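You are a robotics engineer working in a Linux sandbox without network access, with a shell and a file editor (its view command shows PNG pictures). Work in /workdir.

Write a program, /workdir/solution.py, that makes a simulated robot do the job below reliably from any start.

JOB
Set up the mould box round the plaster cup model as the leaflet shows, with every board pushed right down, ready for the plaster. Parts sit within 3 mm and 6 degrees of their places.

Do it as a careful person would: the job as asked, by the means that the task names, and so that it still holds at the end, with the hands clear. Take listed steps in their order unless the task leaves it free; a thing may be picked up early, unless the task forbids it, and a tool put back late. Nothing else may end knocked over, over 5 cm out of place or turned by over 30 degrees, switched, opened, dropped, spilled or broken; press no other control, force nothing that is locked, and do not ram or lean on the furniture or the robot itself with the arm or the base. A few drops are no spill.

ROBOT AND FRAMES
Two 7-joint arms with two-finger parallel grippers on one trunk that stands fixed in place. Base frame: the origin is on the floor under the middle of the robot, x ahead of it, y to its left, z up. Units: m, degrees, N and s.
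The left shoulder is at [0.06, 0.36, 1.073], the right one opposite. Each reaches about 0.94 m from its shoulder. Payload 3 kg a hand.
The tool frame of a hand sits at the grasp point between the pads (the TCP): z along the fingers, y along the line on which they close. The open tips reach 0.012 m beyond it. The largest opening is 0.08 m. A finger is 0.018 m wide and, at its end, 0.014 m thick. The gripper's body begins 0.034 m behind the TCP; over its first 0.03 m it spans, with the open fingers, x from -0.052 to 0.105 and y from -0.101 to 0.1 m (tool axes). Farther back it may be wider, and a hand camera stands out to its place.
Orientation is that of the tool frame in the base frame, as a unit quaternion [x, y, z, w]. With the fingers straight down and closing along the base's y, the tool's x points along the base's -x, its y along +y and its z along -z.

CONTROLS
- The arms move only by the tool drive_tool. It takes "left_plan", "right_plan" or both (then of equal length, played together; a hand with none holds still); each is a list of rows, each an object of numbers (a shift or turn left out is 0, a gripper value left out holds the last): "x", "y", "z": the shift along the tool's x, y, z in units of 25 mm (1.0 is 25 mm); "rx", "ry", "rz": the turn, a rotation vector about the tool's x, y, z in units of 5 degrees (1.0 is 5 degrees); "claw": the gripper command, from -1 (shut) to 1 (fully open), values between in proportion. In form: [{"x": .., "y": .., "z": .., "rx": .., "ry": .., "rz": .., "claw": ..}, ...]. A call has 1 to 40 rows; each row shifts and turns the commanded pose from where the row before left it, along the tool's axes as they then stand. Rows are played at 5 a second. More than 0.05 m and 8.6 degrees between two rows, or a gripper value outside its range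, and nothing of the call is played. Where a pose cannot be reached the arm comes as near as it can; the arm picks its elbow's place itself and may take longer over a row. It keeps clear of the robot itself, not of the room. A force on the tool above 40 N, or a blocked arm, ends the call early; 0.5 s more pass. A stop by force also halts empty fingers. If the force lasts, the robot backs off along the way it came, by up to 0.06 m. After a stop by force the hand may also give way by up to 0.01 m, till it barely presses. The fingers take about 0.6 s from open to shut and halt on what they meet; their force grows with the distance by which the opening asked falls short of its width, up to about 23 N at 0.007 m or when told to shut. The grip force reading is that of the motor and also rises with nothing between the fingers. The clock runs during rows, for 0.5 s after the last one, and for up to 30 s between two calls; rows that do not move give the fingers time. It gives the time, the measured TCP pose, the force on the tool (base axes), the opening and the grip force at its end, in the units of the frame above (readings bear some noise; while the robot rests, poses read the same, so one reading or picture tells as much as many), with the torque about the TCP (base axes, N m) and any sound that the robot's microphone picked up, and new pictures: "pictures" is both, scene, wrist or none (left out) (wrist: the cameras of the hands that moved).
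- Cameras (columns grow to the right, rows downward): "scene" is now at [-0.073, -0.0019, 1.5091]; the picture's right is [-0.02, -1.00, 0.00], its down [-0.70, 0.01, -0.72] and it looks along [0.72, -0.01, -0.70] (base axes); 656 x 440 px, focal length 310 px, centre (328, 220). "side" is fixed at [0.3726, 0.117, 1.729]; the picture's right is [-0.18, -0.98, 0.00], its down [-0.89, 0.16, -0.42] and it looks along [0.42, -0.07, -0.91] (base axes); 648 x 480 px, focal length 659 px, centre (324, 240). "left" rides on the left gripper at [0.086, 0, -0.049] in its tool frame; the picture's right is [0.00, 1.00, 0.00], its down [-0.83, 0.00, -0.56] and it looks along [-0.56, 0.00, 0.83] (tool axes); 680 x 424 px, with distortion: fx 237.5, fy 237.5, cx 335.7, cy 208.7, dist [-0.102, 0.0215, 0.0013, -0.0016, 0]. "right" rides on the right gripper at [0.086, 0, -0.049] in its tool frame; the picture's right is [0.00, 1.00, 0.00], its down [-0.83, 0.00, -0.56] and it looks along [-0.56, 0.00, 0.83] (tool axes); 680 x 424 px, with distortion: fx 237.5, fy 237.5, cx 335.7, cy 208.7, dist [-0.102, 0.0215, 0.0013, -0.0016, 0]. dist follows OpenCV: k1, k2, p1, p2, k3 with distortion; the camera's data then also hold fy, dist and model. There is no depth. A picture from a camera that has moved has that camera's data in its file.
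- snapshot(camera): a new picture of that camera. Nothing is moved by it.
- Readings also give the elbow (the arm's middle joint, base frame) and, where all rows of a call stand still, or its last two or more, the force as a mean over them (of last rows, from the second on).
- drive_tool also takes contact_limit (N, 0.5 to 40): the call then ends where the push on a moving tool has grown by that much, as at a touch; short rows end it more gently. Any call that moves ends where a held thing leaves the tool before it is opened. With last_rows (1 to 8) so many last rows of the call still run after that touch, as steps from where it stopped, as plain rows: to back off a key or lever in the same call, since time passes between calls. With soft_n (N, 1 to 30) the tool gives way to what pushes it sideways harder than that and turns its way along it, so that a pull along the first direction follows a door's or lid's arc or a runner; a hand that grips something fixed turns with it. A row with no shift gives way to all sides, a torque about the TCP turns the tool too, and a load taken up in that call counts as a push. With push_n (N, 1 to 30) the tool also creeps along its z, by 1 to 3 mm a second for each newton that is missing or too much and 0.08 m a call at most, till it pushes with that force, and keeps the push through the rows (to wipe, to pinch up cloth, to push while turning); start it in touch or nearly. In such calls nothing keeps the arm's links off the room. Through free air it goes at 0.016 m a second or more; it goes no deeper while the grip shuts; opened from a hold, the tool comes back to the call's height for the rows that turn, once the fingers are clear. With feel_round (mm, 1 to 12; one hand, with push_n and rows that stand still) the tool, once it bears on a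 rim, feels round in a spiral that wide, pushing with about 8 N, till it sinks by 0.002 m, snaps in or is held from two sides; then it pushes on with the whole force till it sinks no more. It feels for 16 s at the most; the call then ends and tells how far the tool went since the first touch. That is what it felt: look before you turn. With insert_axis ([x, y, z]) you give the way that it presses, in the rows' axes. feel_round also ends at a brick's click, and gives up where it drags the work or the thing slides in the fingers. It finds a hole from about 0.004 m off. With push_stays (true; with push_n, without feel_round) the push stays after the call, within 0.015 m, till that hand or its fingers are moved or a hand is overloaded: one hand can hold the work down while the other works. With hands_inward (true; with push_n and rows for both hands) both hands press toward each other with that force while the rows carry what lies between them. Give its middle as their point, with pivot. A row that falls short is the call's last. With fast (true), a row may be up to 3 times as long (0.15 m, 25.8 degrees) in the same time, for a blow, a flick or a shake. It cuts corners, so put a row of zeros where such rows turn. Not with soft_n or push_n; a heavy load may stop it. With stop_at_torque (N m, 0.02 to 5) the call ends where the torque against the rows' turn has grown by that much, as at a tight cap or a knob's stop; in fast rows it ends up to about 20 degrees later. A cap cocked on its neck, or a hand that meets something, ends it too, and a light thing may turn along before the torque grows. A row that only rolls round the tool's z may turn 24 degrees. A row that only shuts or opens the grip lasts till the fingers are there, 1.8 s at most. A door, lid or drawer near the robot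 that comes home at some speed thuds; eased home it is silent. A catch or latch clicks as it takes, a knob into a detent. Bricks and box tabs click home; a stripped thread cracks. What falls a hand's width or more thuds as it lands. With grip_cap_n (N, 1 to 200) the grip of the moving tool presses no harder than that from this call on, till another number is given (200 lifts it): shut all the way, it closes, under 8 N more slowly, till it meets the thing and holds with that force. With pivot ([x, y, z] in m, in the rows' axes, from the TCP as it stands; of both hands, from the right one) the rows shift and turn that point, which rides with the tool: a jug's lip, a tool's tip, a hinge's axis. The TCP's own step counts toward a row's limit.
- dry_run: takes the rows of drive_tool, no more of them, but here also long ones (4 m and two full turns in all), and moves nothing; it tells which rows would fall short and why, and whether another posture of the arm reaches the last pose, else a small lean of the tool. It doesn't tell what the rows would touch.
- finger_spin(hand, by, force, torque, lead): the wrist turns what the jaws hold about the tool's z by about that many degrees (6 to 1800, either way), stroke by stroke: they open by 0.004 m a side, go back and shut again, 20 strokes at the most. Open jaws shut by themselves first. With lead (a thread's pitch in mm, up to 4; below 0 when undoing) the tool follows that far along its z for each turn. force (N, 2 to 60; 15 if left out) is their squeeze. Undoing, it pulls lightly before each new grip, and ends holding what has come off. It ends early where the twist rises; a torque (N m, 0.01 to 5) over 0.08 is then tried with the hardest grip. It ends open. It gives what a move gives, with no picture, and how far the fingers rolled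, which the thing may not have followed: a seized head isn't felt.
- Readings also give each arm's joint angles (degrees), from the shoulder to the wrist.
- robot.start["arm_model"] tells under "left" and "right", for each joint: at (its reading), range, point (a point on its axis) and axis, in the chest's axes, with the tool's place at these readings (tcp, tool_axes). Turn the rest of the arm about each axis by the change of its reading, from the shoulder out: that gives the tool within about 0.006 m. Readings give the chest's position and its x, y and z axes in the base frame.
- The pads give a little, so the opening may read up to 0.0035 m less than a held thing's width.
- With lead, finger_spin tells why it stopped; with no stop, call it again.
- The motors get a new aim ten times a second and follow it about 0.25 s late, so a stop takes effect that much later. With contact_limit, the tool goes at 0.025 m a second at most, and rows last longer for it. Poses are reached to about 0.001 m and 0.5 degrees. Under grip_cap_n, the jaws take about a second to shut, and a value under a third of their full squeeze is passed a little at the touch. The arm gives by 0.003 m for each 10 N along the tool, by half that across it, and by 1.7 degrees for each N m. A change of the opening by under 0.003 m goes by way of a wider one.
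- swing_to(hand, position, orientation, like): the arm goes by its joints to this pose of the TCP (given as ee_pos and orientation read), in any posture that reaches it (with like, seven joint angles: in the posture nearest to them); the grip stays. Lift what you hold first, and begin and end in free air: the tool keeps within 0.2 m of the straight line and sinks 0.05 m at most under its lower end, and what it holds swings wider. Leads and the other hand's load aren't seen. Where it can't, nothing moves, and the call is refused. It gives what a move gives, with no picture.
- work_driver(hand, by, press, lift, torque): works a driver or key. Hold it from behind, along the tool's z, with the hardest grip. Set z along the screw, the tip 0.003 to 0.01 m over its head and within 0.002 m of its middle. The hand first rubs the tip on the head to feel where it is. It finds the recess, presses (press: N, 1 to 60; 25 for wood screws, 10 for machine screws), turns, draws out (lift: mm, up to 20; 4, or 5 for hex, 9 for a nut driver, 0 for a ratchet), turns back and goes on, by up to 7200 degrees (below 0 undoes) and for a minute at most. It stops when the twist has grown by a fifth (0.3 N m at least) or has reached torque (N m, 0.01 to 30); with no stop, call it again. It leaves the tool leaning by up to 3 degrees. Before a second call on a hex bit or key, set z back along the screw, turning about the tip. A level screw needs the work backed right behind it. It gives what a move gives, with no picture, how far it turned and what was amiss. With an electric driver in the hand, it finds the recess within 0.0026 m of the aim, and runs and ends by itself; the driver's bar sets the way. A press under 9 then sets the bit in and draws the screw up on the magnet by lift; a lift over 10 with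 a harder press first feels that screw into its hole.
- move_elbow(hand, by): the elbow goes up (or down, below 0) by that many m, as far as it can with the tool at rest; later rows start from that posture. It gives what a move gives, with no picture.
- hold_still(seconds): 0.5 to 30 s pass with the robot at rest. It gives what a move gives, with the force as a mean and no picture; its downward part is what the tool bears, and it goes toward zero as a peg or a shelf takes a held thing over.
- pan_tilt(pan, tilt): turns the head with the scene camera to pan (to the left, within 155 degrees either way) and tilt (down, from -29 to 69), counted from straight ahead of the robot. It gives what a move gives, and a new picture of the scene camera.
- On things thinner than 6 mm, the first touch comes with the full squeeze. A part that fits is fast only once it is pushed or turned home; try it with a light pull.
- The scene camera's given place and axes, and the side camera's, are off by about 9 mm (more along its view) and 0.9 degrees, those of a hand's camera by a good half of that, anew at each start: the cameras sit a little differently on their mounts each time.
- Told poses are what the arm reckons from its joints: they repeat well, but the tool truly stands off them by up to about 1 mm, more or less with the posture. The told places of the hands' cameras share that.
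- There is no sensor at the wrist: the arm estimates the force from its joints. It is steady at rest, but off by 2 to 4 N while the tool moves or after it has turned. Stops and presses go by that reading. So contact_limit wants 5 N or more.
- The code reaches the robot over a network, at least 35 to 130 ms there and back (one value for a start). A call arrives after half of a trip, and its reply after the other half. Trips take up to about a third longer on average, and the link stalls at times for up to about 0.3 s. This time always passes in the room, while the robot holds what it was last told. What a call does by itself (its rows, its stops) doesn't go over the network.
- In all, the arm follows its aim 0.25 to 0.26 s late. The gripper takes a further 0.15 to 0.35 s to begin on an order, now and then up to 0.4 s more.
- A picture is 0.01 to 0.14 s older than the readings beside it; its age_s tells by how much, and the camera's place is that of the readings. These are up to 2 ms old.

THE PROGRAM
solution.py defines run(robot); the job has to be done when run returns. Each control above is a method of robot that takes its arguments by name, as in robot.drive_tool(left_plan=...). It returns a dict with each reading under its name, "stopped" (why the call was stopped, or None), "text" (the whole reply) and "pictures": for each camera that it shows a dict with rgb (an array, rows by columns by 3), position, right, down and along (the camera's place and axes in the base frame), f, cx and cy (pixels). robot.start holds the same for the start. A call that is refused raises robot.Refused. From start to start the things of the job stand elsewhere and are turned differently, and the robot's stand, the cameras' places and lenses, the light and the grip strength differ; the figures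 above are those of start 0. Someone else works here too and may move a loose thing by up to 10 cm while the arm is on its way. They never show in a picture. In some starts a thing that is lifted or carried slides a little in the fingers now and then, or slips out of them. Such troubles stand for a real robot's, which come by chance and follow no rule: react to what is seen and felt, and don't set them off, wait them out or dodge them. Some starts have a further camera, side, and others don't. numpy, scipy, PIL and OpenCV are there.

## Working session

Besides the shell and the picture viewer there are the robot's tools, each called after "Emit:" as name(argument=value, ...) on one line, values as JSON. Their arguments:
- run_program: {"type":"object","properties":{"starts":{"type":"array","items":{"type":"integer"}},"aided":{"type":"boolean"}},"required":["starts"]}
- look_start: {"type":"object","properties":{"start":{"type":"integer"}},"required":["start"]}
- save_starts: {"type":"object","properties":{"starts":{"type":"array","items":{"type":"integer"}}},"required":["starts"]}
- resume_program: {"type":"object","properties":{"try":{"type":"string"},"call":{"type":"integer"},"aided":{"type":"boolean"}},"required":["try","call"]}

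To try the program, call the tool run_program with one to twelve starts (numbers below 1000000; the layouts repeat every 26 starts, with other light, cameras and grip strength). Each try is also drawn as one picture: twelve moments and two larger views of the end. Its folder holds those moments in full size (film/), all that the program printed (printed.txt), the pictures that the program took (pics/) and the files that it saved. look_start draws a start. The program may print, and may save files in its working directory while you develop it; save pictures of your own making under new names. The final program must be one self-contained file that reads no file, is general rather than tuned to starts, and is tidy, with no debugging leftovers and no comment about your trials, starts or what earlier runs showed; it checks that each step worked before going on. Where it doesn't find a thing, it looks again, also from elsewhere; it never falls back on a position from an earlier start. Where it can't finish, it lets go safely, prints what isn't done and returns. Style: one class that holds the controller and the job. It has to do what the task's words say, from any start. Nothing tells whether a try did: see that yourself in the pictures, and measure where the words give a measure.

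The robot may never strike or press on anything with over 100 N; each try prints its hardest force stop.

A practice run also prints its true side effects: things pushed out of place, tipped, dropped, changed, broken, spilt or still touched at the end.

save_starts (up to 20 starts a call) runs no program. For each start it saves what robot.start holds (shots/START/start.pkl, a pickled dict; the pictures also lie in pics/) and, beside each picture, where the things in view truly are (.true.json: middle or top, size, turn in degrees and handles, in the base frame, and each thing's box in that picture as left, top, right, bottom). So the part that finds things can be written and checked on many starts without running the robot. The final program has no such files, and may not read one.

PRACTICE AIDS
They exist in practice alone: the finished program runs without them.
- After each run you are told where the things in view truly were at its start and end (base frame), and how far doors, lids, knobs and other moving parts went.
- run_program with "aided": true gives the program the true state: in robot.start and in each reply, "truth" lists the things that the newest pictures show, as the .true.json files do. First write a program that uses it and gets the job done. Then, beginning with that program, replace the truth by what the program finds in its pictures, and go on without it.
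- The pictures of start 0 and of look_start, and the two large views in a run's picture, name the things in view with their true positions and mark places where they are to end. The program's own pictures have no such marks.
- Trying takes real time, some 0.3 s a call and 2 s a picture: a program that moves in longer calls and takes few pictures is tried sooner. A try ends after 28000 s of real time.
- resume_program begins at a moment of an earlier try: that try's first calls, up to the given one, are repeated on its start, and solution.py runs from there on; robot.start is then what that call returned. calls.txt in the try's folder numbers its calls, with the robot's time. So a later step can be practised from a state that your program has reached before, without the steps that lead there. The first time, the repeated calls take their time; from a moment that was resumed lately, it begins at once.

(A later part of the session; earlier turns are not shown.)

```bash
cd /workdir && cat src/d_find.py
```

```text
    # ------------------------------------------------------------------ the parts

    def things(self, but=None):
        """All that is known to stand on the table or the plate, as (kind, frame)."""
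        return [('spindle', self.plate @ pose((0.0, 0.0, PLATE_THICK)))] * (but != 'spindle') \
            + [(step.kind, self.plate @ step.seat) for step in self.steps if step.done and step is not but] \
            + [(part.kind, part.frame) for part in self.loose if part is not but]

    def solids(self, but=None):
        return [(frame, part_boxes(kind)) for kind, frame in self.things(but)]

    def screens(self, but=None):
        """The solids that may hide a part: the other things, the plate and the rack."""
        return self.solids(but) + [(self.plate, part_boxes('plate'))] + [(frame, part_boxes('slot')) for frame in self.rack]

    def spot_round(self, view, kind, floor=TABLE):
        """Frames on this floor at which the picture shows a patch of a round part's colour and outline."""
        material, rings = {'cup': 'brass', 'ring': 'black'}.get(kind, kind), CUP_PIN if kind == 'cup' else ROUND[kind]
        skin, eye = round_skin(rings, 24), self.eye(view)
        match, found = self.colour(view, material) * self.clear_pixels(view), []
        for level in (0.45, 0.65, 0.85, 0.25):
            for patch in cv2.findContours((match > level).astype(np.uint8), cv2.RETR_LIST, cv2.CHAIN_APPROX_NONE)[0]:
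                moments = cv2.moments(patch)
                if moments['m00'] < 6:
                    continue
                ray = self.rays(view, [(moments['m10'] / moments['m00'], moments['m01'] / moments['m00'])])[0]
                if ray[2] > -0.35:
                    continue
                middle = eye + ray * (floor + (rings[0][1] + rings[-1][1]) / 2 - eye[2]) / ray[2]
                frame = pose((middle[0], middle[1], floor))
                wanted = cv2.convexHull(self.project(view, apply(frame, skin)).astype(np.float32))
                hull = cv2.convexHull(patch.astype(np.float32))
                common = cv2.intersectConvexConvex(wanted, hull)[0]
                overlap = common / (cv2.contourArea(wanted) + cv2.contourArea(hull) - common)
                if overlap * moments['m00'] / cv2.contourArea(hull) > (0.33 if kind == 'cup' else 0.55) \
                        and all(gap(frame, other) > 0.006 for other in found) and self.plausible(view, kind, frame):
                    found.append(frame)
        return found

    def plausible(self, view, kind, frame):
        """Whether a patch isn't a drawing on the leaflet, and a brass pin has the cup's white top round it."""
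        if self.behind_leaflet(frame[:3, 3]):
            return False
        if kind != 'cup':
            return True
        top = apply(frame, round_skin([(0.012, CUP_PIN[0][1])], 24))
        return self.sample(view, top[None], self.colour(view, 'cup'))[0].mean() > 0.65

    def fit_part(self, views, kind, guess, but=None):
        """Fit a part that stands upright near the guess; a board is also tried farther along its length."""
        screens = self.solids(but) + [(self.plate, part_boxes('plate'))]
        if kind in ROUND:
            return self.fit(views, lambda n: shifted(guess, (*n, 0.0)), [shape_of(kind, screens)], (0.01, 0.01), (5, 3, 2))
        screens.append((guess, [((-RACK_HALF, -0.09, -RACK_FLOOR), (RACK_HALF, 0.09, RACK_HEIGHT - RACK_FLOOR))]))

        def fit_from(start):
            return self.fit(views, lambda n: shifted(start, (*n[:2], 0.0)) @ pose(yaw=n[2]), [shape_of(kind, screens)],
                            (0.01, 0.01, 3.0), (7, 4, 2.5, 2))

        best = fit_from(guess)
        first = best.frame
        slides = (0.004, 0.009) if but else (0.012, 0.025, 0.04) if 0.3 < best.share < 0.68 else ()
        for slide, side in product(slides, (-1, 1)):
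            fit = fit_from(first @ pose((side * slide, 0.0, 0.0)))
            if fit.ends * fit.share > 1.05 * best.ends * best.share:
                best = fit
        return best

    def filled(self, view, kind, frame, but=None):
        """The share of a part's top that shows its colour, if it stands at this frame; None if that can't be seen."""
        if kind in BOARD:
            height, cuts = BOARD[kind]
            points = np.array([(x, 0.0, height) for x in np.linspace(-0.075, 0.075, 31)
                               if all(abs(x - at) > GROOVE_WIDTH for at, depth in cuts if depth > 0)])
        else:
            radius, height = (CUP_PIN if kind == 'cup' else ROUND[kind])[-1]
            points = round_skin([({'key': 0.005, 'cup': 0.0015}.get(kind, 0.7 * radius), height - 0.001)], 16)
        points = apply(frame, points)
        points = points[~hidden(self.eye(view), points, self.solids(but), 0.002)]
        if len(points) < 8:
            return None
        match, shown = self.sample(view, points[None], self.colour(view, shape_of(kind, []).material), self.clear_pixels(view))
        return match[shown > 0.99].mean() if (shown > 0.99).sum() >= 8 else None

    def spot_boards(self, views, kind, middle, span, floor=TABLE + RACK_FLOOR):
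        """Frames of upright boards, found by the narrow top edge that the views agree on; the best first."""
        cell = 0.002
        level = self.grid(middle, span + BOARD_HALF, cell, floor + BOARD[kind][0])
        total, weight = 0.0, 1e-3
        for view in views:
            clear = self.clear_pixels(view)
            match, shown = self.sample(view, level, self.colour(view, kind if kind == 'bar' else kind + ' top') * clear, clear)
            total, weight = total + match, weight + shown
        top = (total / weight * (weight > min(1.5, len(views) - 0.5))).astype(np.float32) ** 2
        scores = []
        for yaw in range(0, 180, 3):
            along, across, _ = np.abs(apply(pose(yaw=-yaw), self.grid((0, 0), 0.1, cell, 0.0))).transpose(2, 0, 1)
            inside = (along < BOARD_HALF) & (across < 0.004)
            around = (along < BOARD_HALF + 0.015) & (across < 0.02) & ((across > 0.008) | (along > BOARD_HALF + 0.003))
            scores.append(cv2.filter2D(top, -1, (inside / inside.sum() - 0.8 * around / around.sum()).astype(np.float32)))
        score, yaws, found = np.max(scores, 0), 3 * np.argmax(scores, 0), []
        while score.max() > 0.2 and len(found) < 4:
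            at = np.unravel_index(score.argmax(), score.shape)
            found.append(pose((*level[at][:2], floor), yaws[at]))
            along, across, _ = np.abs(apply(inverse(found[-1]), level)).transpose(2, 0, 1)
            score[(along < 2 * BOARD_HALF) & (across < 0.025)] = 0.0
        return found

    def find_leaflet(self, views):
        """The leaflet's frame, from the marks on it that two views share: x points behind it, y along its foot."""
        sift, points = cv2.SIFT_create(), []
        marks = [sift.detectAndCompute(cv2.cvtColor(view.rgb, cv2.COLOR_RGB2GRAY), self.clear_pixels(view).astype(np.uint8))
                 for view in views]
        for (first, (spots, looks)), (second, (others, like)) in combinations(zip(views, marks), 2):
            base = self.eye(second) - self.eye(first)
            if np.linalg.norm(base) < 0.05 or min(len(spots), len(others)) < 2:
                continue
            pairs = [a for a, b in cv2.BFMatcher().knnMatch(looks, like, k=2) if a.distance < 0.8 * b.distance]
            if not pairs:
                continue
            one = self.rays(first, [spots[pair.queryIdx].pt for pair in pairs])
            two = self.rays(second, [others[pair.trainIdx].pt for pair in pairs])
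            normal = np.cross(one, two)
            size = np.maximum(np.linalg.norm(normal, axis=1), 1e-6)
            depth = (np.cross(base, two) * normal).sum(1) / size ** 2
            good = (np.abs(normal @ base) / size < 0.002) & (size > 0.12) & (depth > 0.05)
            points += list((self.eye(first) + depth[:, None] * one)[good])
        points = np.reshape(points, (-1, 3)) - (*self.plate[:2, 3], TABLE)
        points = points[(points[:, 2] > 0.04) & (points[:, 2] < LEAFLET_HEIGHT) & (np.hypot(*points[:, :2].T) < 0.45)]
        best = (12, None)
        for yaw, lean in product(range(0, 360, 2), np.tan(np.radians(np.arange(10, 41, 3)))):
            foot = points @ (heading(yaw) - (0, 0, lean))
            counts = np.convolve(np.histogram(foot, np.arange(0.08, 0.4, 0.004))[0], (1, 1), 'valid')
            if counts.max() > best[0]:
                best = (counts.max(), pose((*self.plate[:2, 3], TABLE), yaw) @ pose((0.084 + 0.004 * counts.argmax(), 0, 0), 0.0,
                                                                                  np.degrees(np.arctan(lean))))
        return best[1]

    def find_round(self, views, kind):
        """The round parts of a kind that several views agree on, the surest first."""
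        spots = [(number, frame) for number, view in enumerate(views) for frame in self.spot_round(view, kind)]
        found = []
        while spots:
            groups = [[spot for spot in spots if gap(spot[1], frame) < 0.005] for _, frame in spots]
            group = max(groups, key=len)
            eyes = np.array([self.eye(views[number]) for number, _ in group])
            spots = [spot for spot in spots if gap(spot[1], group[0][1]) > 0.012]
            if np.ptp(eyes, axis=0).max() > 0.06:
                fit = self.fit_part([views[number] for number, _ in group], kind, group[0][1])
                if fit.share > 0.6 and self.off_plate(fit.frame):
                    found.append(fit.frame)
        return found

    def find_racked(self, views, kind, count):
        """Add so many boards of a kind to the loose parts, as far as they stand upright beside the plate."""
        boards = [part for part in self.loose if part.kind in BOARD]
        guesses = self.spot_boards(views, kind, self.plate[:3, 3], 0.4)
        if kind == 'pale':
            guesses[count:count] = [part.frame @ pose((0.0, side * RACK_PITCH, 0.0)) for part, side in product(boards, (-1, 1))]
        wanted = len(boards) + count

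        def vacant(frame):
            return self.off_plate(frame) and all(gap(frame, part.frame) > 0.1 or abs((inverse(part.frame) @ frame)[1, 3]) > 0.02
                                                 for part in boards)

        for guess in guesses:
            if len(boards) < wanted and vacant(guess):
                fit = self.fit_part(views, kind, guess)
                self.note('racked', kind, fit.frame[:2, 3], fit.share)
                if self.backdrop is not None and 0.25 < fit.share < 0.75:
                    top = pose((0.0, 0.0, BOARD[kind][0]))
                    leaning = [self.fit_stray(views, kind, fit.frame @ top @ nudge((0, 0, 0, lean, 0, 0)) @ inverse(top)) for lean in (0.0, -0.14, 0.14)]
                    self.note('free fit', max(other.share for other in leaning), np.degrees(np.arcsin(max(leaning, key=lambda other: other.share).frame[2, :2])))
                    fit = max([fit] + [other for other in leaning if other.share > max(0.66, fit.share + 0.08)], key=lambda other: other.share)
                if fit.share > 0.45 and vacant(fit.frame):
                    boards.append(self.settled(kind, fit.frame))
                    self.loose.append(boards[-1])

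    def silhouette_score(self, views, kind):
        """A function that tells, for many poses of a part, how much of its colour they explain that nothing else does."""
        floor, maps = self.table_map.reshape(-1, 3), []
        alike = [(frame, part_boxes(kind)) for other, frame in self.things() if other == kind]
        for view in views:
            eye = self.eye(view)
            match, shown = self.sample(view, self.table_map, self.colour(view, kind), self.clear_pixels(view))
            gain = (match - 0.45) * shown
            gain[(gain > 0) & (self.backdrop | hidden(eye, floor, alike, 0.003).reshape(gain.shape))] = 0.0
            hit = np.minimum(first_hit(eye, floor, self.screens(), 0.0), 1.0)
            maps.append((np.float32(eye - floor[0]), cv2.GaussianBlur(gain, (0, 0), 0.7), (1.0 - hit.reshape(gain.shape)) * (eye[2] - TABLE)))

        def score(places, turns, points, normals):
            points, normals = np.float32(turns @ points.T + (places - floor[0])[..., None]), np.float32(turns @ normals.T)
            total = 0.3 * np.minimum(points[:, 2].min(1), 0.0)
            for eye, gain, screen in maps:
                back = eye[:, None] - points
                column, row = ((eye[axis] - back[:, axis] * eye[2] / back[:, 2]) / MAP_CELL for axis in (0, 1))
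                facing = np.maximum((back * normals).sum(1), 0.0) / np.linalg.norm(back, axis=1)
                shown = points[:, 2] > cv2.remap(screen, column, row, cv2.INTER_NEAREST) - 0.003
                total += (facing * shown * cv2.remap(gain, column, row, cv2.INTER_LINEAR)).sum(1) / len(maps)
            return total

        return score

    def spot_stray(self, views, kind):
        """Likely frames of a part that may lie any way up, the best first: many guesses climb to where its colour is."""
        score, random = self.silhouette_score(views, kind), self.random
        places = self.table_map[self.off_ground(self.table_map) < 0.08]
        places = random.choice(places, 30000) + random.uniform(0.005, 0.11, (30000, 1)) * (0, 0, 1)
        turns = Rotation.random(len(places), random).as_matrix()
        places = np.tile(places[np.argsort(-score(places, turns, *hull_samples('key', 12, random)[:2]))[:2000]], (5, 1))
        turns = turns[:len(places)]
        for count, samples, spread in ((600, 100, 0.02), (200, 150, 0.012), (80, 300, 0.006), (40, 800, 0.003)):
            points, normals, middle = hull_samples(kind, samples, random)
            scores = score(places, turns, points, normals)
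            order, crowd = [], Counter()
            for guess in np.argsort(-scores):
                cell = tuple(places[guess, :2] // 0.03)
                crowd[cell] += 1
                order += [guess] * (crowd[cell] <= count // 8)
            order = order[:count]
            places, turns, scores = places[order], turns[order], scores[order]
            for _ in range(80):
                shift, turn = spread * random.random((len(order), 1)) * random.normal(size=(2, len(order), 3))
                moved, turned = places + shift, Rotation.from_rotvec(1.5 * turn / points.max()).as_matrix() @ turns
                new = score(moved, turned, points, normals)
                better = new > scores
                places[better], turns[better], scores[better] = moved[better], turned[better], new[better]
        frames = []
        for best in np.argsort(-scores):
            frame = rigid(places[best], turns[best])
            if scores[best] > 0.0 and all(KDTree(apply(other, points)).query(apply(frame, points))[0].max() > 0.015 for other in frames):
                frames.append(frame)
                self.note('spot', frame[:3, 3], scores[best] * 1e4)
        return [frame @ flip @ pose(-middle) for frame in frames[:6] for flip in (pose(), pose(pitch=180.0))]

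    def fit_stray(self, views, kind, guess, but=None):
        """Fit a part that may lie any way up near the guess."""
        shape = shape_of('cup body' if kind == 'cup' else kind, self.screens(but))
        middle = pose(part_skin(kind).mean(0))
        return self.fit(views, lambda n: guess @ middle @ nudge(n) @ inverse(middle), [shape], (0.01,) * 3 + (0.15,) * 3, (8, 5, 3, 2))

    def settled(self, kind, frame):
        """A loose part at a freely fitted frame: one that stands upright, or a stray."""
        if (lean_of(frame) > ((4.0, 4.0) if kind in ROUND else (9.0 if kind == 'bar' else 4.7, 1.5))).any():
            return Record(kind=kind, frame=frame, stray=True)
        x, y, z = frame[:3, 3]
        floor = min((TABLE, TABLE + RACK_FLOOR, PLATE_TOP - GROOVE_DEPTH, PLATE_TOP), key=lambda level: abs(level - z))
        return Record(kind=kind, frame=pose((x, y, floor if abs(floor - z) < 0.003 else z), yaw_of(frame)), stray=False)

    def find_stray(self, views, kind):
        """Look for one more part of a kind, lying anywhere and any way up. Returns whether one was found."""
        def merit(fit):
            return fit.share * fit.count * (kind not in DISCS or fit.frame[2, 2] > -0.1)

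        best = max((self.fit_stray(views, kind, guess) for guess in self.spot_stray(views, kind)), key=merit, default=None)
        if best is None:
            return False
        for _ in range(8):
            if 0.4 < best.share < 0.75:
                shaken = best.frame @ nudge(self.random.normal(size=6) * np.repeat((0.004, 0.05), 3))
                best = max(best, self.fit_stray(views, kind, shaken), key=merit)
        self.note('stray fits', kind, [(round(float(best.share), 2), best.count)])
        if best.share < 0.66 or best.count < len(views) * (60 if kind in BOARD else 16):
            return False
        for step in self.steps:
            if step.kind == kind and not step.done and step.source is not None and apart(kind, self.plate @ step.seat, best.frame) < 0.004:
                step.done = True
                return True
        self.loose.append(self.settled(kind, best.frame))
        return True

    def off_plate(self, frame):
        return np.abs(apply(inverse(self.plate), frame[:3, 3])[:2]).max() > PLATE_HALF

    def table_votes(self, views):
        """For each cell of the table's map, how many views show it bare, and how many covered by something unknown."""
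        bodies = [apply(frame, part_skin(kind)) for kind, frame in self.things() + [('plate', self.plate)]]
        bare, covered = 0.0, 0.0
        for view in views:
            clear = cv2.erode(self.clear_pixels(view, bodies), np.ones((7, 7)), borderValue=0)
            table, shown = self.sample(view, self.table_map, self.colour(view, 'table'), clear)
            bare, covered = bare + (shown > 0.99) * table, covered + (shown > 0.99) * (1.0 - table)
        return bare, covered

    def behind_leaflet(self, points):
        return np.zeros(points.shape[:-1], bool) if self.leaflet is None else apply(inverse(self.leaflet), points)[..., 0] > 0.0

    def off_ground(self, points):
        """How far these points lie outside the stretch of table on which the parts first stood."""
        return (points[..., :2] @ self.ground[:, :2].T + self.ground[:, 2]).max(-1)

    def note_surroundings(self, views):
        """Note the rack, the stretch of table that the parts stand on, and what is to be seen beyond it."""
        self.rack = [part.frame for part in self.loose if part.kind in BOARD]
        feet = [apply(frame, part_skin(kind))[:, :2] for kind, frame in self.things() + [('plate', self.plate)]]
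        self.ground = ConvexHull(np.vstack(feet)).equations
        beyond = (self.table_votes(views)[1] > 0.7) & (self.off_ground(self.table_map) > 0.02)
        self.backdrop = (cv2.dilate(np.uint8(beyond), np.ones((5, 5))) > 0) | self.behind_leaflet(self.table_map)

    def take_stock(self, views):
        """Note every loose part, and all else that is in the way, from these views."""
        self.loose = []
        wanted = self.missing()
        for kind in filter(wanted.get, ROUND):
            self.loose += [Record(kind=kind, frame=frame, stray=False) for frame in self.find_round(views, kind)[:wanted[kind]]]
        for kind in filter(wanted.get, ('dark', 'bar', 'pale')):
            self.find_racked(views, kind, wanted[kind])
        slots = [apply(part.frame, part_skin('slot')) for part in self.loose if part.kind in BOARD and not part.stray
                 and abs(part.frame[2, 3] - TABLE - RACK_FLOOR) < 0.003]
        while self.backdrop is not None and any([self.find_stray(views, kind) for kind in self.missing()]):
            pass
        bare, covered = self.table_votes(views)
        taken = cv2.morphologyEx(np.uint8((covered > 0.7) & (bare < 0.5 + 0.15 * covered)), cv2.MORPH_OPEN, np.ones((2, 2)))
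        points = self.table_map[taken > 0] + (0.0, 0.0, RACK_HEIGHT)
        self.clutter = np.vstack([points[~self.behind_leaflet(points)]] + slots)

    def missing(self):
        """How many parts of each kind are neither in place nor known to lie somewhere."""
        return Counter(step.kind for step in self.steps if not step.done) - Counter(part.kind for part in self.loose)

    def locate(self, views, part):
        """Where a part that was last seen close by stands now, or None."""
        def guesses():
            yield part.frame
            if part.kind in ROUND:
                yield from self.spot_round(views[-1], part.kind, part.frame[2, 3])
            else:
                for frame in self.spot_boards(views, part.kind, part.frame[:3, 3], 0.02, part.frame[2, 3]):
                    yield frame @ pose(yaw=180.0 * (abs(wrap(yaw_of(frame) - yaw_of(part.frame))) > 90))

        for guess in guesses():
            if gap(guess, part.frame) < 0.012:
                fit = self.fit_part(views, part.kind, guess, part)
                if fit.share > 0.6 and fit.count > 20 and (self.filled(views[-1], part.kind, fit.frame, part) or 0.0) > 0.5:
                    return fit.frame
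        return None

    def fit_held(self, view, start, slides=()):
        """Fit the part that the hand holds, from this frame in the tool's and, for a board, from these slides of it.

        Returns its frame in the tool's, and the share of its edges that fit.
        """
        kind = self.load.kind
        screens = self.solids() + [(self.plate, part_boxes('plate'))]
        if kind in ROUND:
            fit = self.fit([view], lambda n: view.tool @ start @ pose((*n, 0.0)),
                           [shape_of('cup body' if kind == 'cup' else kind, screens)], (0.004, 0.0007), (8, 4, 2))
        else:
            pivot = pose(pinch_point(kind, inverse(start)))

            def fit_from(sink, swing):
                begin = raised(view.tool @ pivot @ pose(pitch=swing), -sink)
                return self.fit([view], lambda n: begin @ nudge(n) @ inverse(pivot) @ start, [shape_of(kind, screens)],
                                (0.002, 0.0005, 0.002, 0.005, 0.03, 0.005), (10, 6, 3, 2))

            fit = fit_from(0.0, 0.0)
            for slide in slides:
                other = fit_from(*slide)
                if other.ends * other.share > 1.1 * fit.ends * fit.share:
                    fit = other
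        return inverse(view.tool) @ fit.frame, fit.share

    def unchanged(self, view):
        """The share of the load's edges that are just where the picture showed them when it was taken."""
        load, shape = self.load, shape_of(self.load.kind, self.screens())
        edges = shape.edges(apply(inverse(load.mark), self.mount[load.hand][:3, 3]))
        (_, weight, before, _), (seen, plain, pixels, _) = (self.find_edges(each, each.tool @ load.mark, edges, shape, 2)
                                                            for each in (load.view, view))
        again = (plain > 0) & (np.linalg.norm(pixels - before, axis=1) < 0.8)
        return weight[again].sum() / max(weight[seen].sum(), 1e-6)

    def in_place(self, view, step):
        """Whether the picture shows a step's part in its seat."""
        seat = self.plate @ step.seat
        screens = self.solids(step) + [(self.plate, part_boxes('plate'))]
        fit = self.fit([view], lambda n: shifted(seat, (*n, 0.0)), [shape_of(step.kind, screens)], (0.003, 0.003), (5, 3, 2))
        filled = self.filled(view, step.kind, fit.frame, step)
        self.note('in place', step.kind, fit.numbers, fit.share, fit.count, filled)
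        return fit.share > 0.5 and gap(fit.frame, seat) < 0.0025 and (filled or 0.0) > 0.4
```

```bash
cd /workdir && cat src/e_plan.py src/g_rescue.py
```

```text
    # ------------------------------------------------------------------ planning

    def obstacles(self, but=None, slide=0.0):
        """Points on everything that a hand must keep off, with the plate slid by so much."""
        here, self.plate = self.plate, shifted(self.plate, slide)
        clouds = [self.clutter] + [apply(frame, part_skin(kind)) for kind, frame in self.things(but) + [('plate', self.plate)]]
        self.plate = here
        if self.leaflet is not None:
            clouds.append(apply(self.leaflet, box_skin((-0.004, -0.5, 0.0), (-0.003, 0.5, LEAFLET_HEIGHT + 0.04), 0.012)))
        return np.vstack(clouds)

    @staticmethod
    def clearance(frame, boxes, cloud, enough=0.02):
        """How far these boxes, carried by the frame, stay from the points; counted up to enough."""
        points = apply(inverse(frame), cloud)
        low, high = np.min(boxes, (0, 1)) - enough, np.max(boxes, (0, 1)) + enough
        return min(enough, distance(points[((points > low) & (points < high)).all(1)], boxes))

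    def strain(self, hand, frame):
        """How awkward a pose is for the arm; infinite if it is out of reach."""
        slack, turn = self.slack(hand, frame), abs(self.wrist_turn(hand, frame) - TURN_MIDDLE[hand])
        if slack < 0.005 or turn > TURN_RANGE or gap(frame, self.home[OTHER[hand]]) < HANDS_APART - 0.05:
            return np.inf
        return 2.0 * ramp(slack, 0.025, 0.005) ** 2 + 0.3 * (turn / TURN_RANGE) ** 2

    def was_refused(self, hand, frame):
        return any(hand == who and np.allclose(frame, where, atol=0.02) for who, where in self.refused)

    def best_pose(self, hand, frames, opening, cloud):
        """(cost, pose) for the pose among these that is easiest on the arm and clearest for the hand."""
        best = (np.inf, None)
        for strain, frame in sorted(((self.strain(hand, frame), frame) for frame in frames), key=lambda pair: pair[0]):
            if strain >= best[0]:
                break
            if self.was_refused(hand, frame):
                continue
            tips = apply(frame, corners(*finger_boxes(opening)[0]))[:, 2].min()
            fingers = self.clearance(frame, finger_boxes(opening), cloud[cloud[:, 2] > tips - 0.001])
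            body = min(self.clearance(frame, body_boxes(), cloud), lowest(frame, body_boxes()) - TABLE)
            if fingers > 0.001 and body > 0.003:
                cost = strain + 3.0 * ramp(fingers, 0.006, 0.001) + 3.0 * ramp(body, 0.015, 0.003)
                best = min(best, (cost, frame), key=lambda pair: pair[0])
        return best

    def plan(self, kind, source, target, but, turning=True):
        """The best way to take a thing from one frame to another in one grip, or None."""
        if kind in BOARD:
            grips = [(0.04 * abs(tilt) + 15.0 * abs(along) + 10.0 * max(along, 0.0), grip_pose(kind, tilt, along))
                     for tilt, along in product((0, 10, -10, 18, -20, -30, -40), GRIP_ALONG[kind])]
        else:
            grips = [((0.08 if kind == 'key' else 0.04) * abs(tilt), grip_pose(kind, tilt)) for tilt in (0, 10, -10, 18, -20, -28, -36, -45, -55)]
        yaws = (0.0, 180.0) if kind in BOARD else np.arange(0.0, 360.0, 15.0)
        cloud = self.obstacles(but)
        clouds = [cloud, cloud if turning else self.obstacles(but, target[:3, 3] - source[:3, 3])]
        near = [cloud[np.linalg.norm(cloud[:, :2] - end[:2, 3], axis=1) < 0.3] for cloud, end in zip(clouds, (source, target))]
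        best = Record(cost=np.inf)
        for (cost, grip), hand in product(sorted(grips, key=lambda pair: pair[0]), HANDS):
            cost += 0.2 * (hand != self.active)
            room = self.clearance(grip, body_boxes(), part_skin(kind.split()[0]))
            cost += 2.0 * ramp(room, 0.012, 0.002) * (kind in BOARD)
            if cost >= best.cost or room < 0.001:
                continue
            poses = [[end @ pose(yaw=yaw) @ grip for yaw in yaws] for end in (source, target)]
            if min(self.strain(hand, frame) for frame in poses[1]) == np.inf:
                continue
            pick_cost, pick = self.best_pose(hand, poses[0], self.wide(kind), near[0])
            if cost + pick_cost >= best.cost:
                continue
            if not turning:
                poses[1] = [shifted(pick, target[:3, 3] - source[:3, 3])]
            place_cost, place = self.best_pose(hand, poses[1], self.wide(kind), near[1])
            if cost + pick_cost + place_cost < best.cost:
                best = Record(cost=cost + pick_cost + place_cost, hand=hand, grip=grip, pick=pick, place=place)
        return best if best.cost < np.inf else None

    @staticmethod
    def wide(kind):
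        """The opening with which the fingers go round a thing."""
        return HOLD[kind][0] + (0.0095 if kind in BOARD else 0.012)

    def free_slides(self):
        """The straight slides on the table that the plate can make without touching anything."""
        cell = 0.003
        level = self.grid(self.plate[:3, 3], 0.39, cell, 0.0)
        cloud = np.vstack([self.clutter] + [apply(part.frame, part_skin(part.kind)) for part in self.loose])
        taken = np.zeros(level.shape[:2], np.uint8)
        column, row = ((cloud[:, :2] - level[0, 0, :2]) / cell).round().astype(int).T
        inside = (np.minimum(row, column) >= 0) & (np.maximum(row, column) < len(taken))
        taken[row[inside], column[inside]] = 1
        square = np.abs(apply(pose(yaw=-yaw_of(self.plate)), self.grid((0, 0), 0.132, cell, 0.0))).max(-1) < PLATE_HALF
        blocked = cv2.dilate(taken, square.astype(np.uint8))
        room = (distance_transform_edt(1 - blocked) - distance_transform_edt(blocked)) * cell
        slides = self.grid((0, 0), 0.24, 0.006, 0.0).reshape(-1, 3)
        ways = np.linspace(0, 1, 40)[:, None, None] * slides
        rooms = map_coordinates(room, (ways[..., 1] / cell + len(room) // 2, ways[..., 0] / cell + len(room) // 2), order=1)
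        return slides[(rooms >= np.minimum(0.009, rooms[0] - 0.0005 + 0.1 * np.linalg.norm(ways, axis=-1))).all(0)]

    def slide_nearer(self, step):
        """The slide that brings the places for this step and its like within easy reach, or None if none is worth it."""
        def alike(kind):
            return kind == step.kind or (kind in BOARD and step.kind in BOARD)

        store = np.mean([part.frame[:3, 3] for part in self.loose if alike(part.kind)], axis=0)
        shoulder = min(self.shoulder.values(), key=lambda place: np.linalg.norm(place - store))
        seats = np.array([(self.plate @ other.seat)[:3, 3] for other in self.steps if alike(other.kind) and not other.done])
        slides = np.vstack([np.zeros(3), self.free_slides()])
        far = np.linalg.norm((seats[:, None] + slides - shoulder)[..., :2], axis=-1).max(0)
        cost = np.maximum(far, EASY_REACH) + 0.15 * np.linalg.norm(slides, axis=1)
        return slides[cost.argmin()] if cost[0] - cost.min() > 0.012 else None

    def choose(self, step):
        """The plan and the loose part that suit this step best; (None, None) if there is no way."""
        plans = [(self.plan(step.kind, part.frame, self.plate @ step.seat, part), part)
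                 for part in self.loose if part.kind == step.kind and not part.stray]
        return min((pair for pair in plans if pair[0]), key=lambda pair: pair[0].cost, default=(None, None))

    def slide_clear(self, step, cost):
        """A short slide of the plate after which this step is much easier than at this cost, or None."""
        here, best = self.plate, (cost - 1.0, None)
        slides = [slide for slide in self.free_slides() if np.allclose(wrap(slide, 0.024), 0.0) and slide.any()]
        for slide in sorted(slides, key=np.linalg.norm)[:60]:
            if 15.0 * np.linalg.norm(slide) + 1.0 >= best[0]:
                break
            self.plate = shifted(here, slide)
            plan, _ = self.choose(step)
            if plan is not None and plan.cost + 15.0 * np.linalg.norm(slide) < best[0]:
                best = (plan.cost + 15.0 * np.linalg.norm(slide), slide)
        self.plate = here
        return best[1]

    def plan_stand(self, hand, kind, grip, cloud):
        """A frame on bare table, where parts have stood before, at which this hand can stand a part; or None."""
        frames = np.array([pose(place, yaw) for place in self.table_map[::5, ::5].reshape(-1, 3)
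                           if self.off_ground(place) < 0.0 for yaw in range(0, 360, 30)])
        feet = frames[:, None, :2, 3] + frames[:, None, :2, 0] * np.linspace(-1, 1, 7)[:, None] * part_skin(kind)[:, 0].max()
        room = np.minimum(KDTree(cloud[:, :2]).query(feet)[0].min(1), 0.08) - 0.1 * np.abs(frames[:, 0, 3] - self.plate[0, 3])
        room[self.off_ground(feet).max(1) > 0.015] = -np.inf
        for least in (0.07, 0.055, 0.04, 0.028, 0.018):
            cost, place = self.best_pose(hand, frames[room > least] @ grip, self.wide(kind), cloud)
            if cost < 1.0 or place is not None and least < 0.03:
                return place @ inverse(grip)
        return None

    def clear_path(self, path, opening, cloud, own, margin):
        """Whether a hand keeps off the table and the cloud at these poses, and its body also off the part that it is to take."""
        fingers, body = finger_boxes(opening), body_boxes()
        cloud = cloud[np.linalg.norm(cloud - path[0][:3, 3], axis=1) < 0.5]
        return all(lowest(frame, fingers) > TABLE + margin / 2 and lowest(frame, body) > TABLE + 2 * margin
                   and self.clearance(frame, fingers, cloud) > margin and self.clearance(frame, body, cloud) > 2 * margin
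                   and self.clearance(frame, body, own) > 0.004 for frame in path)

    def plan_rescue(self, part):
        """The best way to take up a fallen part so that it can be stood on the table, or None."""
        kind, choices = part.kind, []
        for (cost, grip, width), hand in product(fallen_grips(kind), HANDS):
            pick = part.frame @ grip
            cost += 3.0 * (1.0 + pick[2, 2]) + 2.0 * (not can_stand(grip)) + self.strain(hand, pick)
            if pick[2, 2] < -0.3 and cost < np.inf and not self.was_refused(hand, pick):
                choices.append(Record(cost=cost, kind=kind, hand=hand, grip=grip, width=width, opening=min(OPEN, width + 0.013)))
        own = apply(part.frame, part_skin(kind))
        cloud = np.vstack([self.obstacles(part)] + [apply(frame, part_skin('slot')) for frame in self.rack])
        for plan in sorted(choices, key=lambda plan: plan.cost):
            path = [part.frame @ plan.grip @ pose(-back * way_in(kind, plan.grip)) for back in (0.0, 0.012, 0.025, 0.04)]
            path += [raised(path[-1], up) for up in (0.02, 0.045, 0.08)]
            if self.clear_path(path, plan.opening, cloud, own, 0.002) and self.reachable(plan.hand, path[-1], path[0]) \
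                    and self.plan_onward(plan, cloud):
                return plan
        return None

    def plan_onward(self, load, cloud):
        """Where to take a rescued part: over a spot on the table, or to the other hand, with its grip; or None."""
        stand = self.plan_stand(load.hand, load.kind, load.grip, cloud) if can_stand(load.grip) else None
        if stand is not None:
            return Record(frame=raised(stand, 0.05), stand=stand)
        swap = self.plan_swap(load, cloud) if load.kind in BOARD else None
        return swap if swap and self.plan_stand(OTHER[load.hand], load.kind, swap.grip, cloud) is not None else None

    def plan_swap(self, load, cloud):
        """Where in the air, and with which grip, the other hand can take a rescued board by its top edge; or None."""
        giver, taker, choices = load.hand, OTHER[load.hand], []
        across = unit(self.shoulder[taker] - self.shoulder[giver])
        skin = apply(load.grip, hand_skin(load.opening))
        for tilt, along, yaw in product((0, -20), (0.0, -0.02, 0.02, -0.04, 0.04), (0.0, 180.0)):
            grip = pose(yaw=yaw) @ grip_pose(load.kind, tilt, along)
            room = self.clearance(grip, finger_boxes(SWAP_OPENING) + body_boxes(), skin, 0.05)
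            if room < 0.02:
                continue
            facing = Rotation.align_vectors([across], [unit(load.grip[:3, 2] - grip[:3, 2])])[0].as_matrix()
            for spin, swing in product(np.radians(range(0, 360, 20)), (0, -25, 25, -50, 50)):
                frame = pose(yaw=swing) @ nudge(np.r_[0.0, 0.0, 0.0, spin * across]) @ rigid((0.0, 0.0, 0.0), facing)
                hands = np.array([frame @ load.grip, frame @ grip])
                if hands[:, 2, 2].max() < 0.1 and np.abs(hands[:, 2, 1]).max() < 0.85:
                    low = min(lowest(frame, part_boxes(load.kind)), *(lowest(each, body_boxes()) for each in hands))
                    frame = shifted(frame, np.r_[self.middle[:2] - hands[:, :2, 3].mean(0), OVER_ALL + 0.015 - low])
                    cost = 2.0 * hands[:, 2, 2].sum() + 0.02 * (abs(swing) + abs(tilt)) + 20.0 * abs(along) - 40.0 * room \
                        + 3.0 * (self.strain(giver, frame @ load.grip) + self.strain(taker, frame @ grip))
                    choices.append(Record(cost=cost, frame=frame, grip=grip, stand=None))
        for swap in sorted(choices, key=lambda swap: swap.cost)[:12]:
            give, take = swap.frame @ load.grip, swap.frame @ swap.grip
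            if swap.cost < np.inf and all(self.clearance(each, body_boxes(), cloud) > 0.014 for each in (give, take)) \
                    and self.reachable(giver, give) and self.reachable(taker, take @ pose((0.0, 0.0, -0.12)), take):
                return swap
        return None

    def plan_press(self, kind, frame, along, but):
        """The hand and its pose with the shut fingertips on top of a board, near this place along it; or (None, None)."""
        top = raised(frame, BOARD[kind][0] - HOLD[kind][1])
        cloud, choices = self.obstacles(but), []
        for hand, tilt, off in product(HANDS, (0, 12, -12, -25, -40), (0.0, -0.012, 0.012, -0.03, 0.03, -0.045, 0.045)):
            if abs(along + off) < 0.06 and (abs(along + off) > 0.01 or not tilt):
                frames = [top @ pose((along + off, 0.0, 0.0), yaw) @ grip_pose(kind, tilt) for yaw in (0.0, 180.0)]
                choices += [(self.strain(hand, frame) + 30.0 * abs(off) + 0.02 * abs(tilt) + 0.7 * (hand != self.active), hand, frame)
                            for frame in frames]
        for cost, hand, frame in sorted(choices, key=lambda choice: choice[0]):
            if cost < np.inf and self.clearance(frame, body_boxes(), cloud) > 0.006:
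                return hand, frame
        return None, None

    def plan_slide(self, slide):
        """How to draw the plate along: by its spindle, or by the cup once that is on."""
        cup = [step for step in self.steps if step.kind == 'cup' and step.done]
        kind, seat, but = ('cup top', cup[0].seat, cup[0]) if cup else ('spindle', pose((0.0, 0.0, PLATE_THICK)), 'spindle')
        handle = self.plate @ seat
        return kind, self.plan(kind, handle, shifted(handle, slide), but, turning=False)

    # ------------------------------------------------------------------ parts that have fallen over

    def right_up(self, part):
        """Draw a board that only leans a little upright by its top edge. Returns whether there was a way to try."""
        if part.kind not in BOARD or (lean_of(part.frame) > (19.0, 2.5)).any():
            return False
        top, foot = (0.0, 0.0, BOARD[part.kind][0]), np.array([0.0, -np.sign(part.frame[2, 1]) * BOARD_THICK / 2, 0.0])
        upright = pose(apply(part.frame, foot), yaw_of(part.frame)) @ pose(-foot)
        draw = (apply(upright, top) - apply(part.frame, top)) * (1, 1, 0)
        hand, frame = self.plan_press(part.kind, shifted(upright, -draw), 0.0, part)
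        if hand is None or self.was_refused(hand, frame) or self.clearance(frame, finger_boxes(0.0), self.obstacles(part)) < 0.002:
            return False
        self.refused.append((hand, frame))
        self.touch(hand, frame, 0.0, 7.0)
        pressing = raised(self.aim[hand], -0.002)
        self.note('RIGHT UP', part.kind, lean_of(part.frame), draw, self.miss(hand, frame)[0], self.force(hand))
        self.move(hand, pressing, shifted(pressing, draw), step=0.003, rest=2)
        self.note('drawn', self.force(hand))
        self.lift_off(hand)
        return True

    def inspect(self, plan, part):
        """Look at a fallen part from close by and bring its frame up to date. Returns whether it lies as was thought."""
        hand, views = plan.hand, []
        over = raised(part.frame @ plan.grip @ pose(-0.04 * way_in(part.kind, plan.grip)), 0.03)
        beside = [raised(over, 0.04) @ pose((0.0, side, 0.0)) for side in (-0.05, 0.05)]
        for frame in (self.best_pose(hand, beside, plan.opening, self.obstacles())[1], over):
            if frame is not None:
                if not self.travel(hand, frame, plan.opening):
                    return False
                views.append(self.look(hand))
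        fit = self.fit_stray(views, part.kind, part.frame, part)
        self.note('inspected', fit.share, fit.count, fit.numbers, apart(part.kind, part.frame, fit.frame))
        if fit.share < 0.55 or apart(part.kind, part.frame, fit.frame) > 0.008:
            return False
        part.frame = fit.frame
        return True

    def rescue(self, part):
        """Take up a part that has fallen over and stand it on the table. Returns whether there was a way to try."""
        for hand in HANDS:
            self.park(hand)
        plan = self.plan_rescue(part)
        self.note('RESCUE', part.kind, plan and (plan.hand, float(plan.cost), plan.opening, plan.grip[:3, 3], (part.frame @ plan.grip)[:3, 2]))
        if plan is None:
            return False
        hand, way = plan.hand, way_in(part.kind, plan.grip)
        self.refused.append((hand, part.frame @ plan.grip))
        if not self.inspect(plan, part):
            return True
        pick = part.frame @ plan.grip
        self.go(hand, pick @ pose(-0.04 * way), step=0.02, rest=2)
        self.settle(hand, pick @ pose(-0.04 * way))
        self.move(hand, pick, step=0.004, rest=2, contact_limit=7.0)
        self.note('approached', *self.miss(hand, pick))
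        if np.linalg.norm(self.miss(hand, pick)[0]) < 0.004:
            self.set_fingers(hand, 0.0)
            self.note('shut', self.opening(hand), self.force(hand))
        if self.carries(plan):
            out = raised(self.aim[hand] @ pose(-0.02 * way), 0.006)
            self.move(hand, out, self.within_reach(hand, raised(out, 0.04), 0.004), step=0.008, contact_limit=12.0)
            self.note('lifted', self.opening(hand), self.force(hand))
        self.loose = [other for other in self.loose if other is not part]
        self.load = plan
        if not self.stand_up():
            hand = self.load.hand
            if self.carries(self.load):
                self.travel(hand, self.within_reach(hand, raised(pick, 0.12), 0.004))
                self.move(hand, self.within_reach(hand, pick, 0.004), step=0.005, contact_limit=7.0)
            self.let_go(hand, plan.opening, way)
        return True

    def carries(self, load):
        return abs(self.opening(load.hand) - load.width) < 0.005

    def stand_up(self):
        """Stand the rescued load on the table, if need be by way of the other hand. Returns whether that is done."""
        for _ in range(6):
            load = self.load
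            onward = self.carries(load) and self.plan_onward(load, self.obstacles())
            self.note('onward', onward and (onward.stand is None, onward.frame[:3, 3]))
            if not onward or not self.travel(load.hand, self.within_reach(load.hand, onward.frame @ load.grip, 0.003)):
                return False
            if self.carries(load) and self.hangs_true():
                if onward.stand is not None:
                    self.set_down(onward.stand)
                    return True
                self.hand_over(onward.grip)
        return False

    def hangs_true(self):
        """See how a rescued board hangs in the fingers, and note it. Returns whether that is about as was thought."""
        load = self.load
        if load.kind in ROUND:
            return True
        view, before = self.look(load.hand), inverse(load.grip)
        for slides in ((), SLIDES, SWINGS):
            held, share = self.fit_held(view, before, slides)
            self.note('hangs', self.opening(load.hand), len(slides), float(share), apart(load.kind, before, held))
            if share > 0.68:
                load.grip = inverse(held)
                return apart(load.kind, before, held) < 0.008
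        return True

    def hand_over(self, grip):
        """Let the other hand take the load with this grip, and draw back the hand that is then empty."""
        load = self.load
        giver, taker = load.hand, OTHER[load.hand]
        start = self.tool(giver) @ inverse(load.grip)
        if self.go(taker, *(start @ grip @ pose((0.0, 0.0, -back)) for back in (0.12, 0.06)), opening=SWAP_OPENING, rest=2):
            fit = self.fit_stray([self.look(hand) for hand in HANDS], load.kind, start)
            self.note('offered', fit.share, fit.count, fit.numbers)
            take = (fit.frame if fit.share > 0.6 else start) @ grip
            self.go(taker, take @ pose((0.0, 0.0, -0.04)), step=0.02)
            self.move(taker, take, step=0.005, rest=2, contact_limit=7.0)
            self.note('at the board', *self.miss(taker, take))
            if np.linalg.norm(self.miss(taker, take)[0]) < 0.006:
                self.set_fingers(taker, 0.0)
        second = Record(kind=load.kind, hand=taker, grip=grip, width=BOARD_THICK, opening=self.wide(load.kind))
        self.load, empty = (second, load) if self.holds(taker, load.kind) else (load, second)
        self.note('handed over', self.load is second, self.opening(taker), self.force(taker))
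        self.active = self.load.hand
        self.set_fingers(empty.hand, max(empty.opening, SWAP_OPENING))
        back = self.aim[empty.hand] @ pose(-0.03 * way_in(empty.kind, empty.grip))
        self.go(empty.hand, back, step=0.01)
        self.go(empty.hand, back @ pose((0.0, 0.0, -0.1)), self.home[empty.hand])
```

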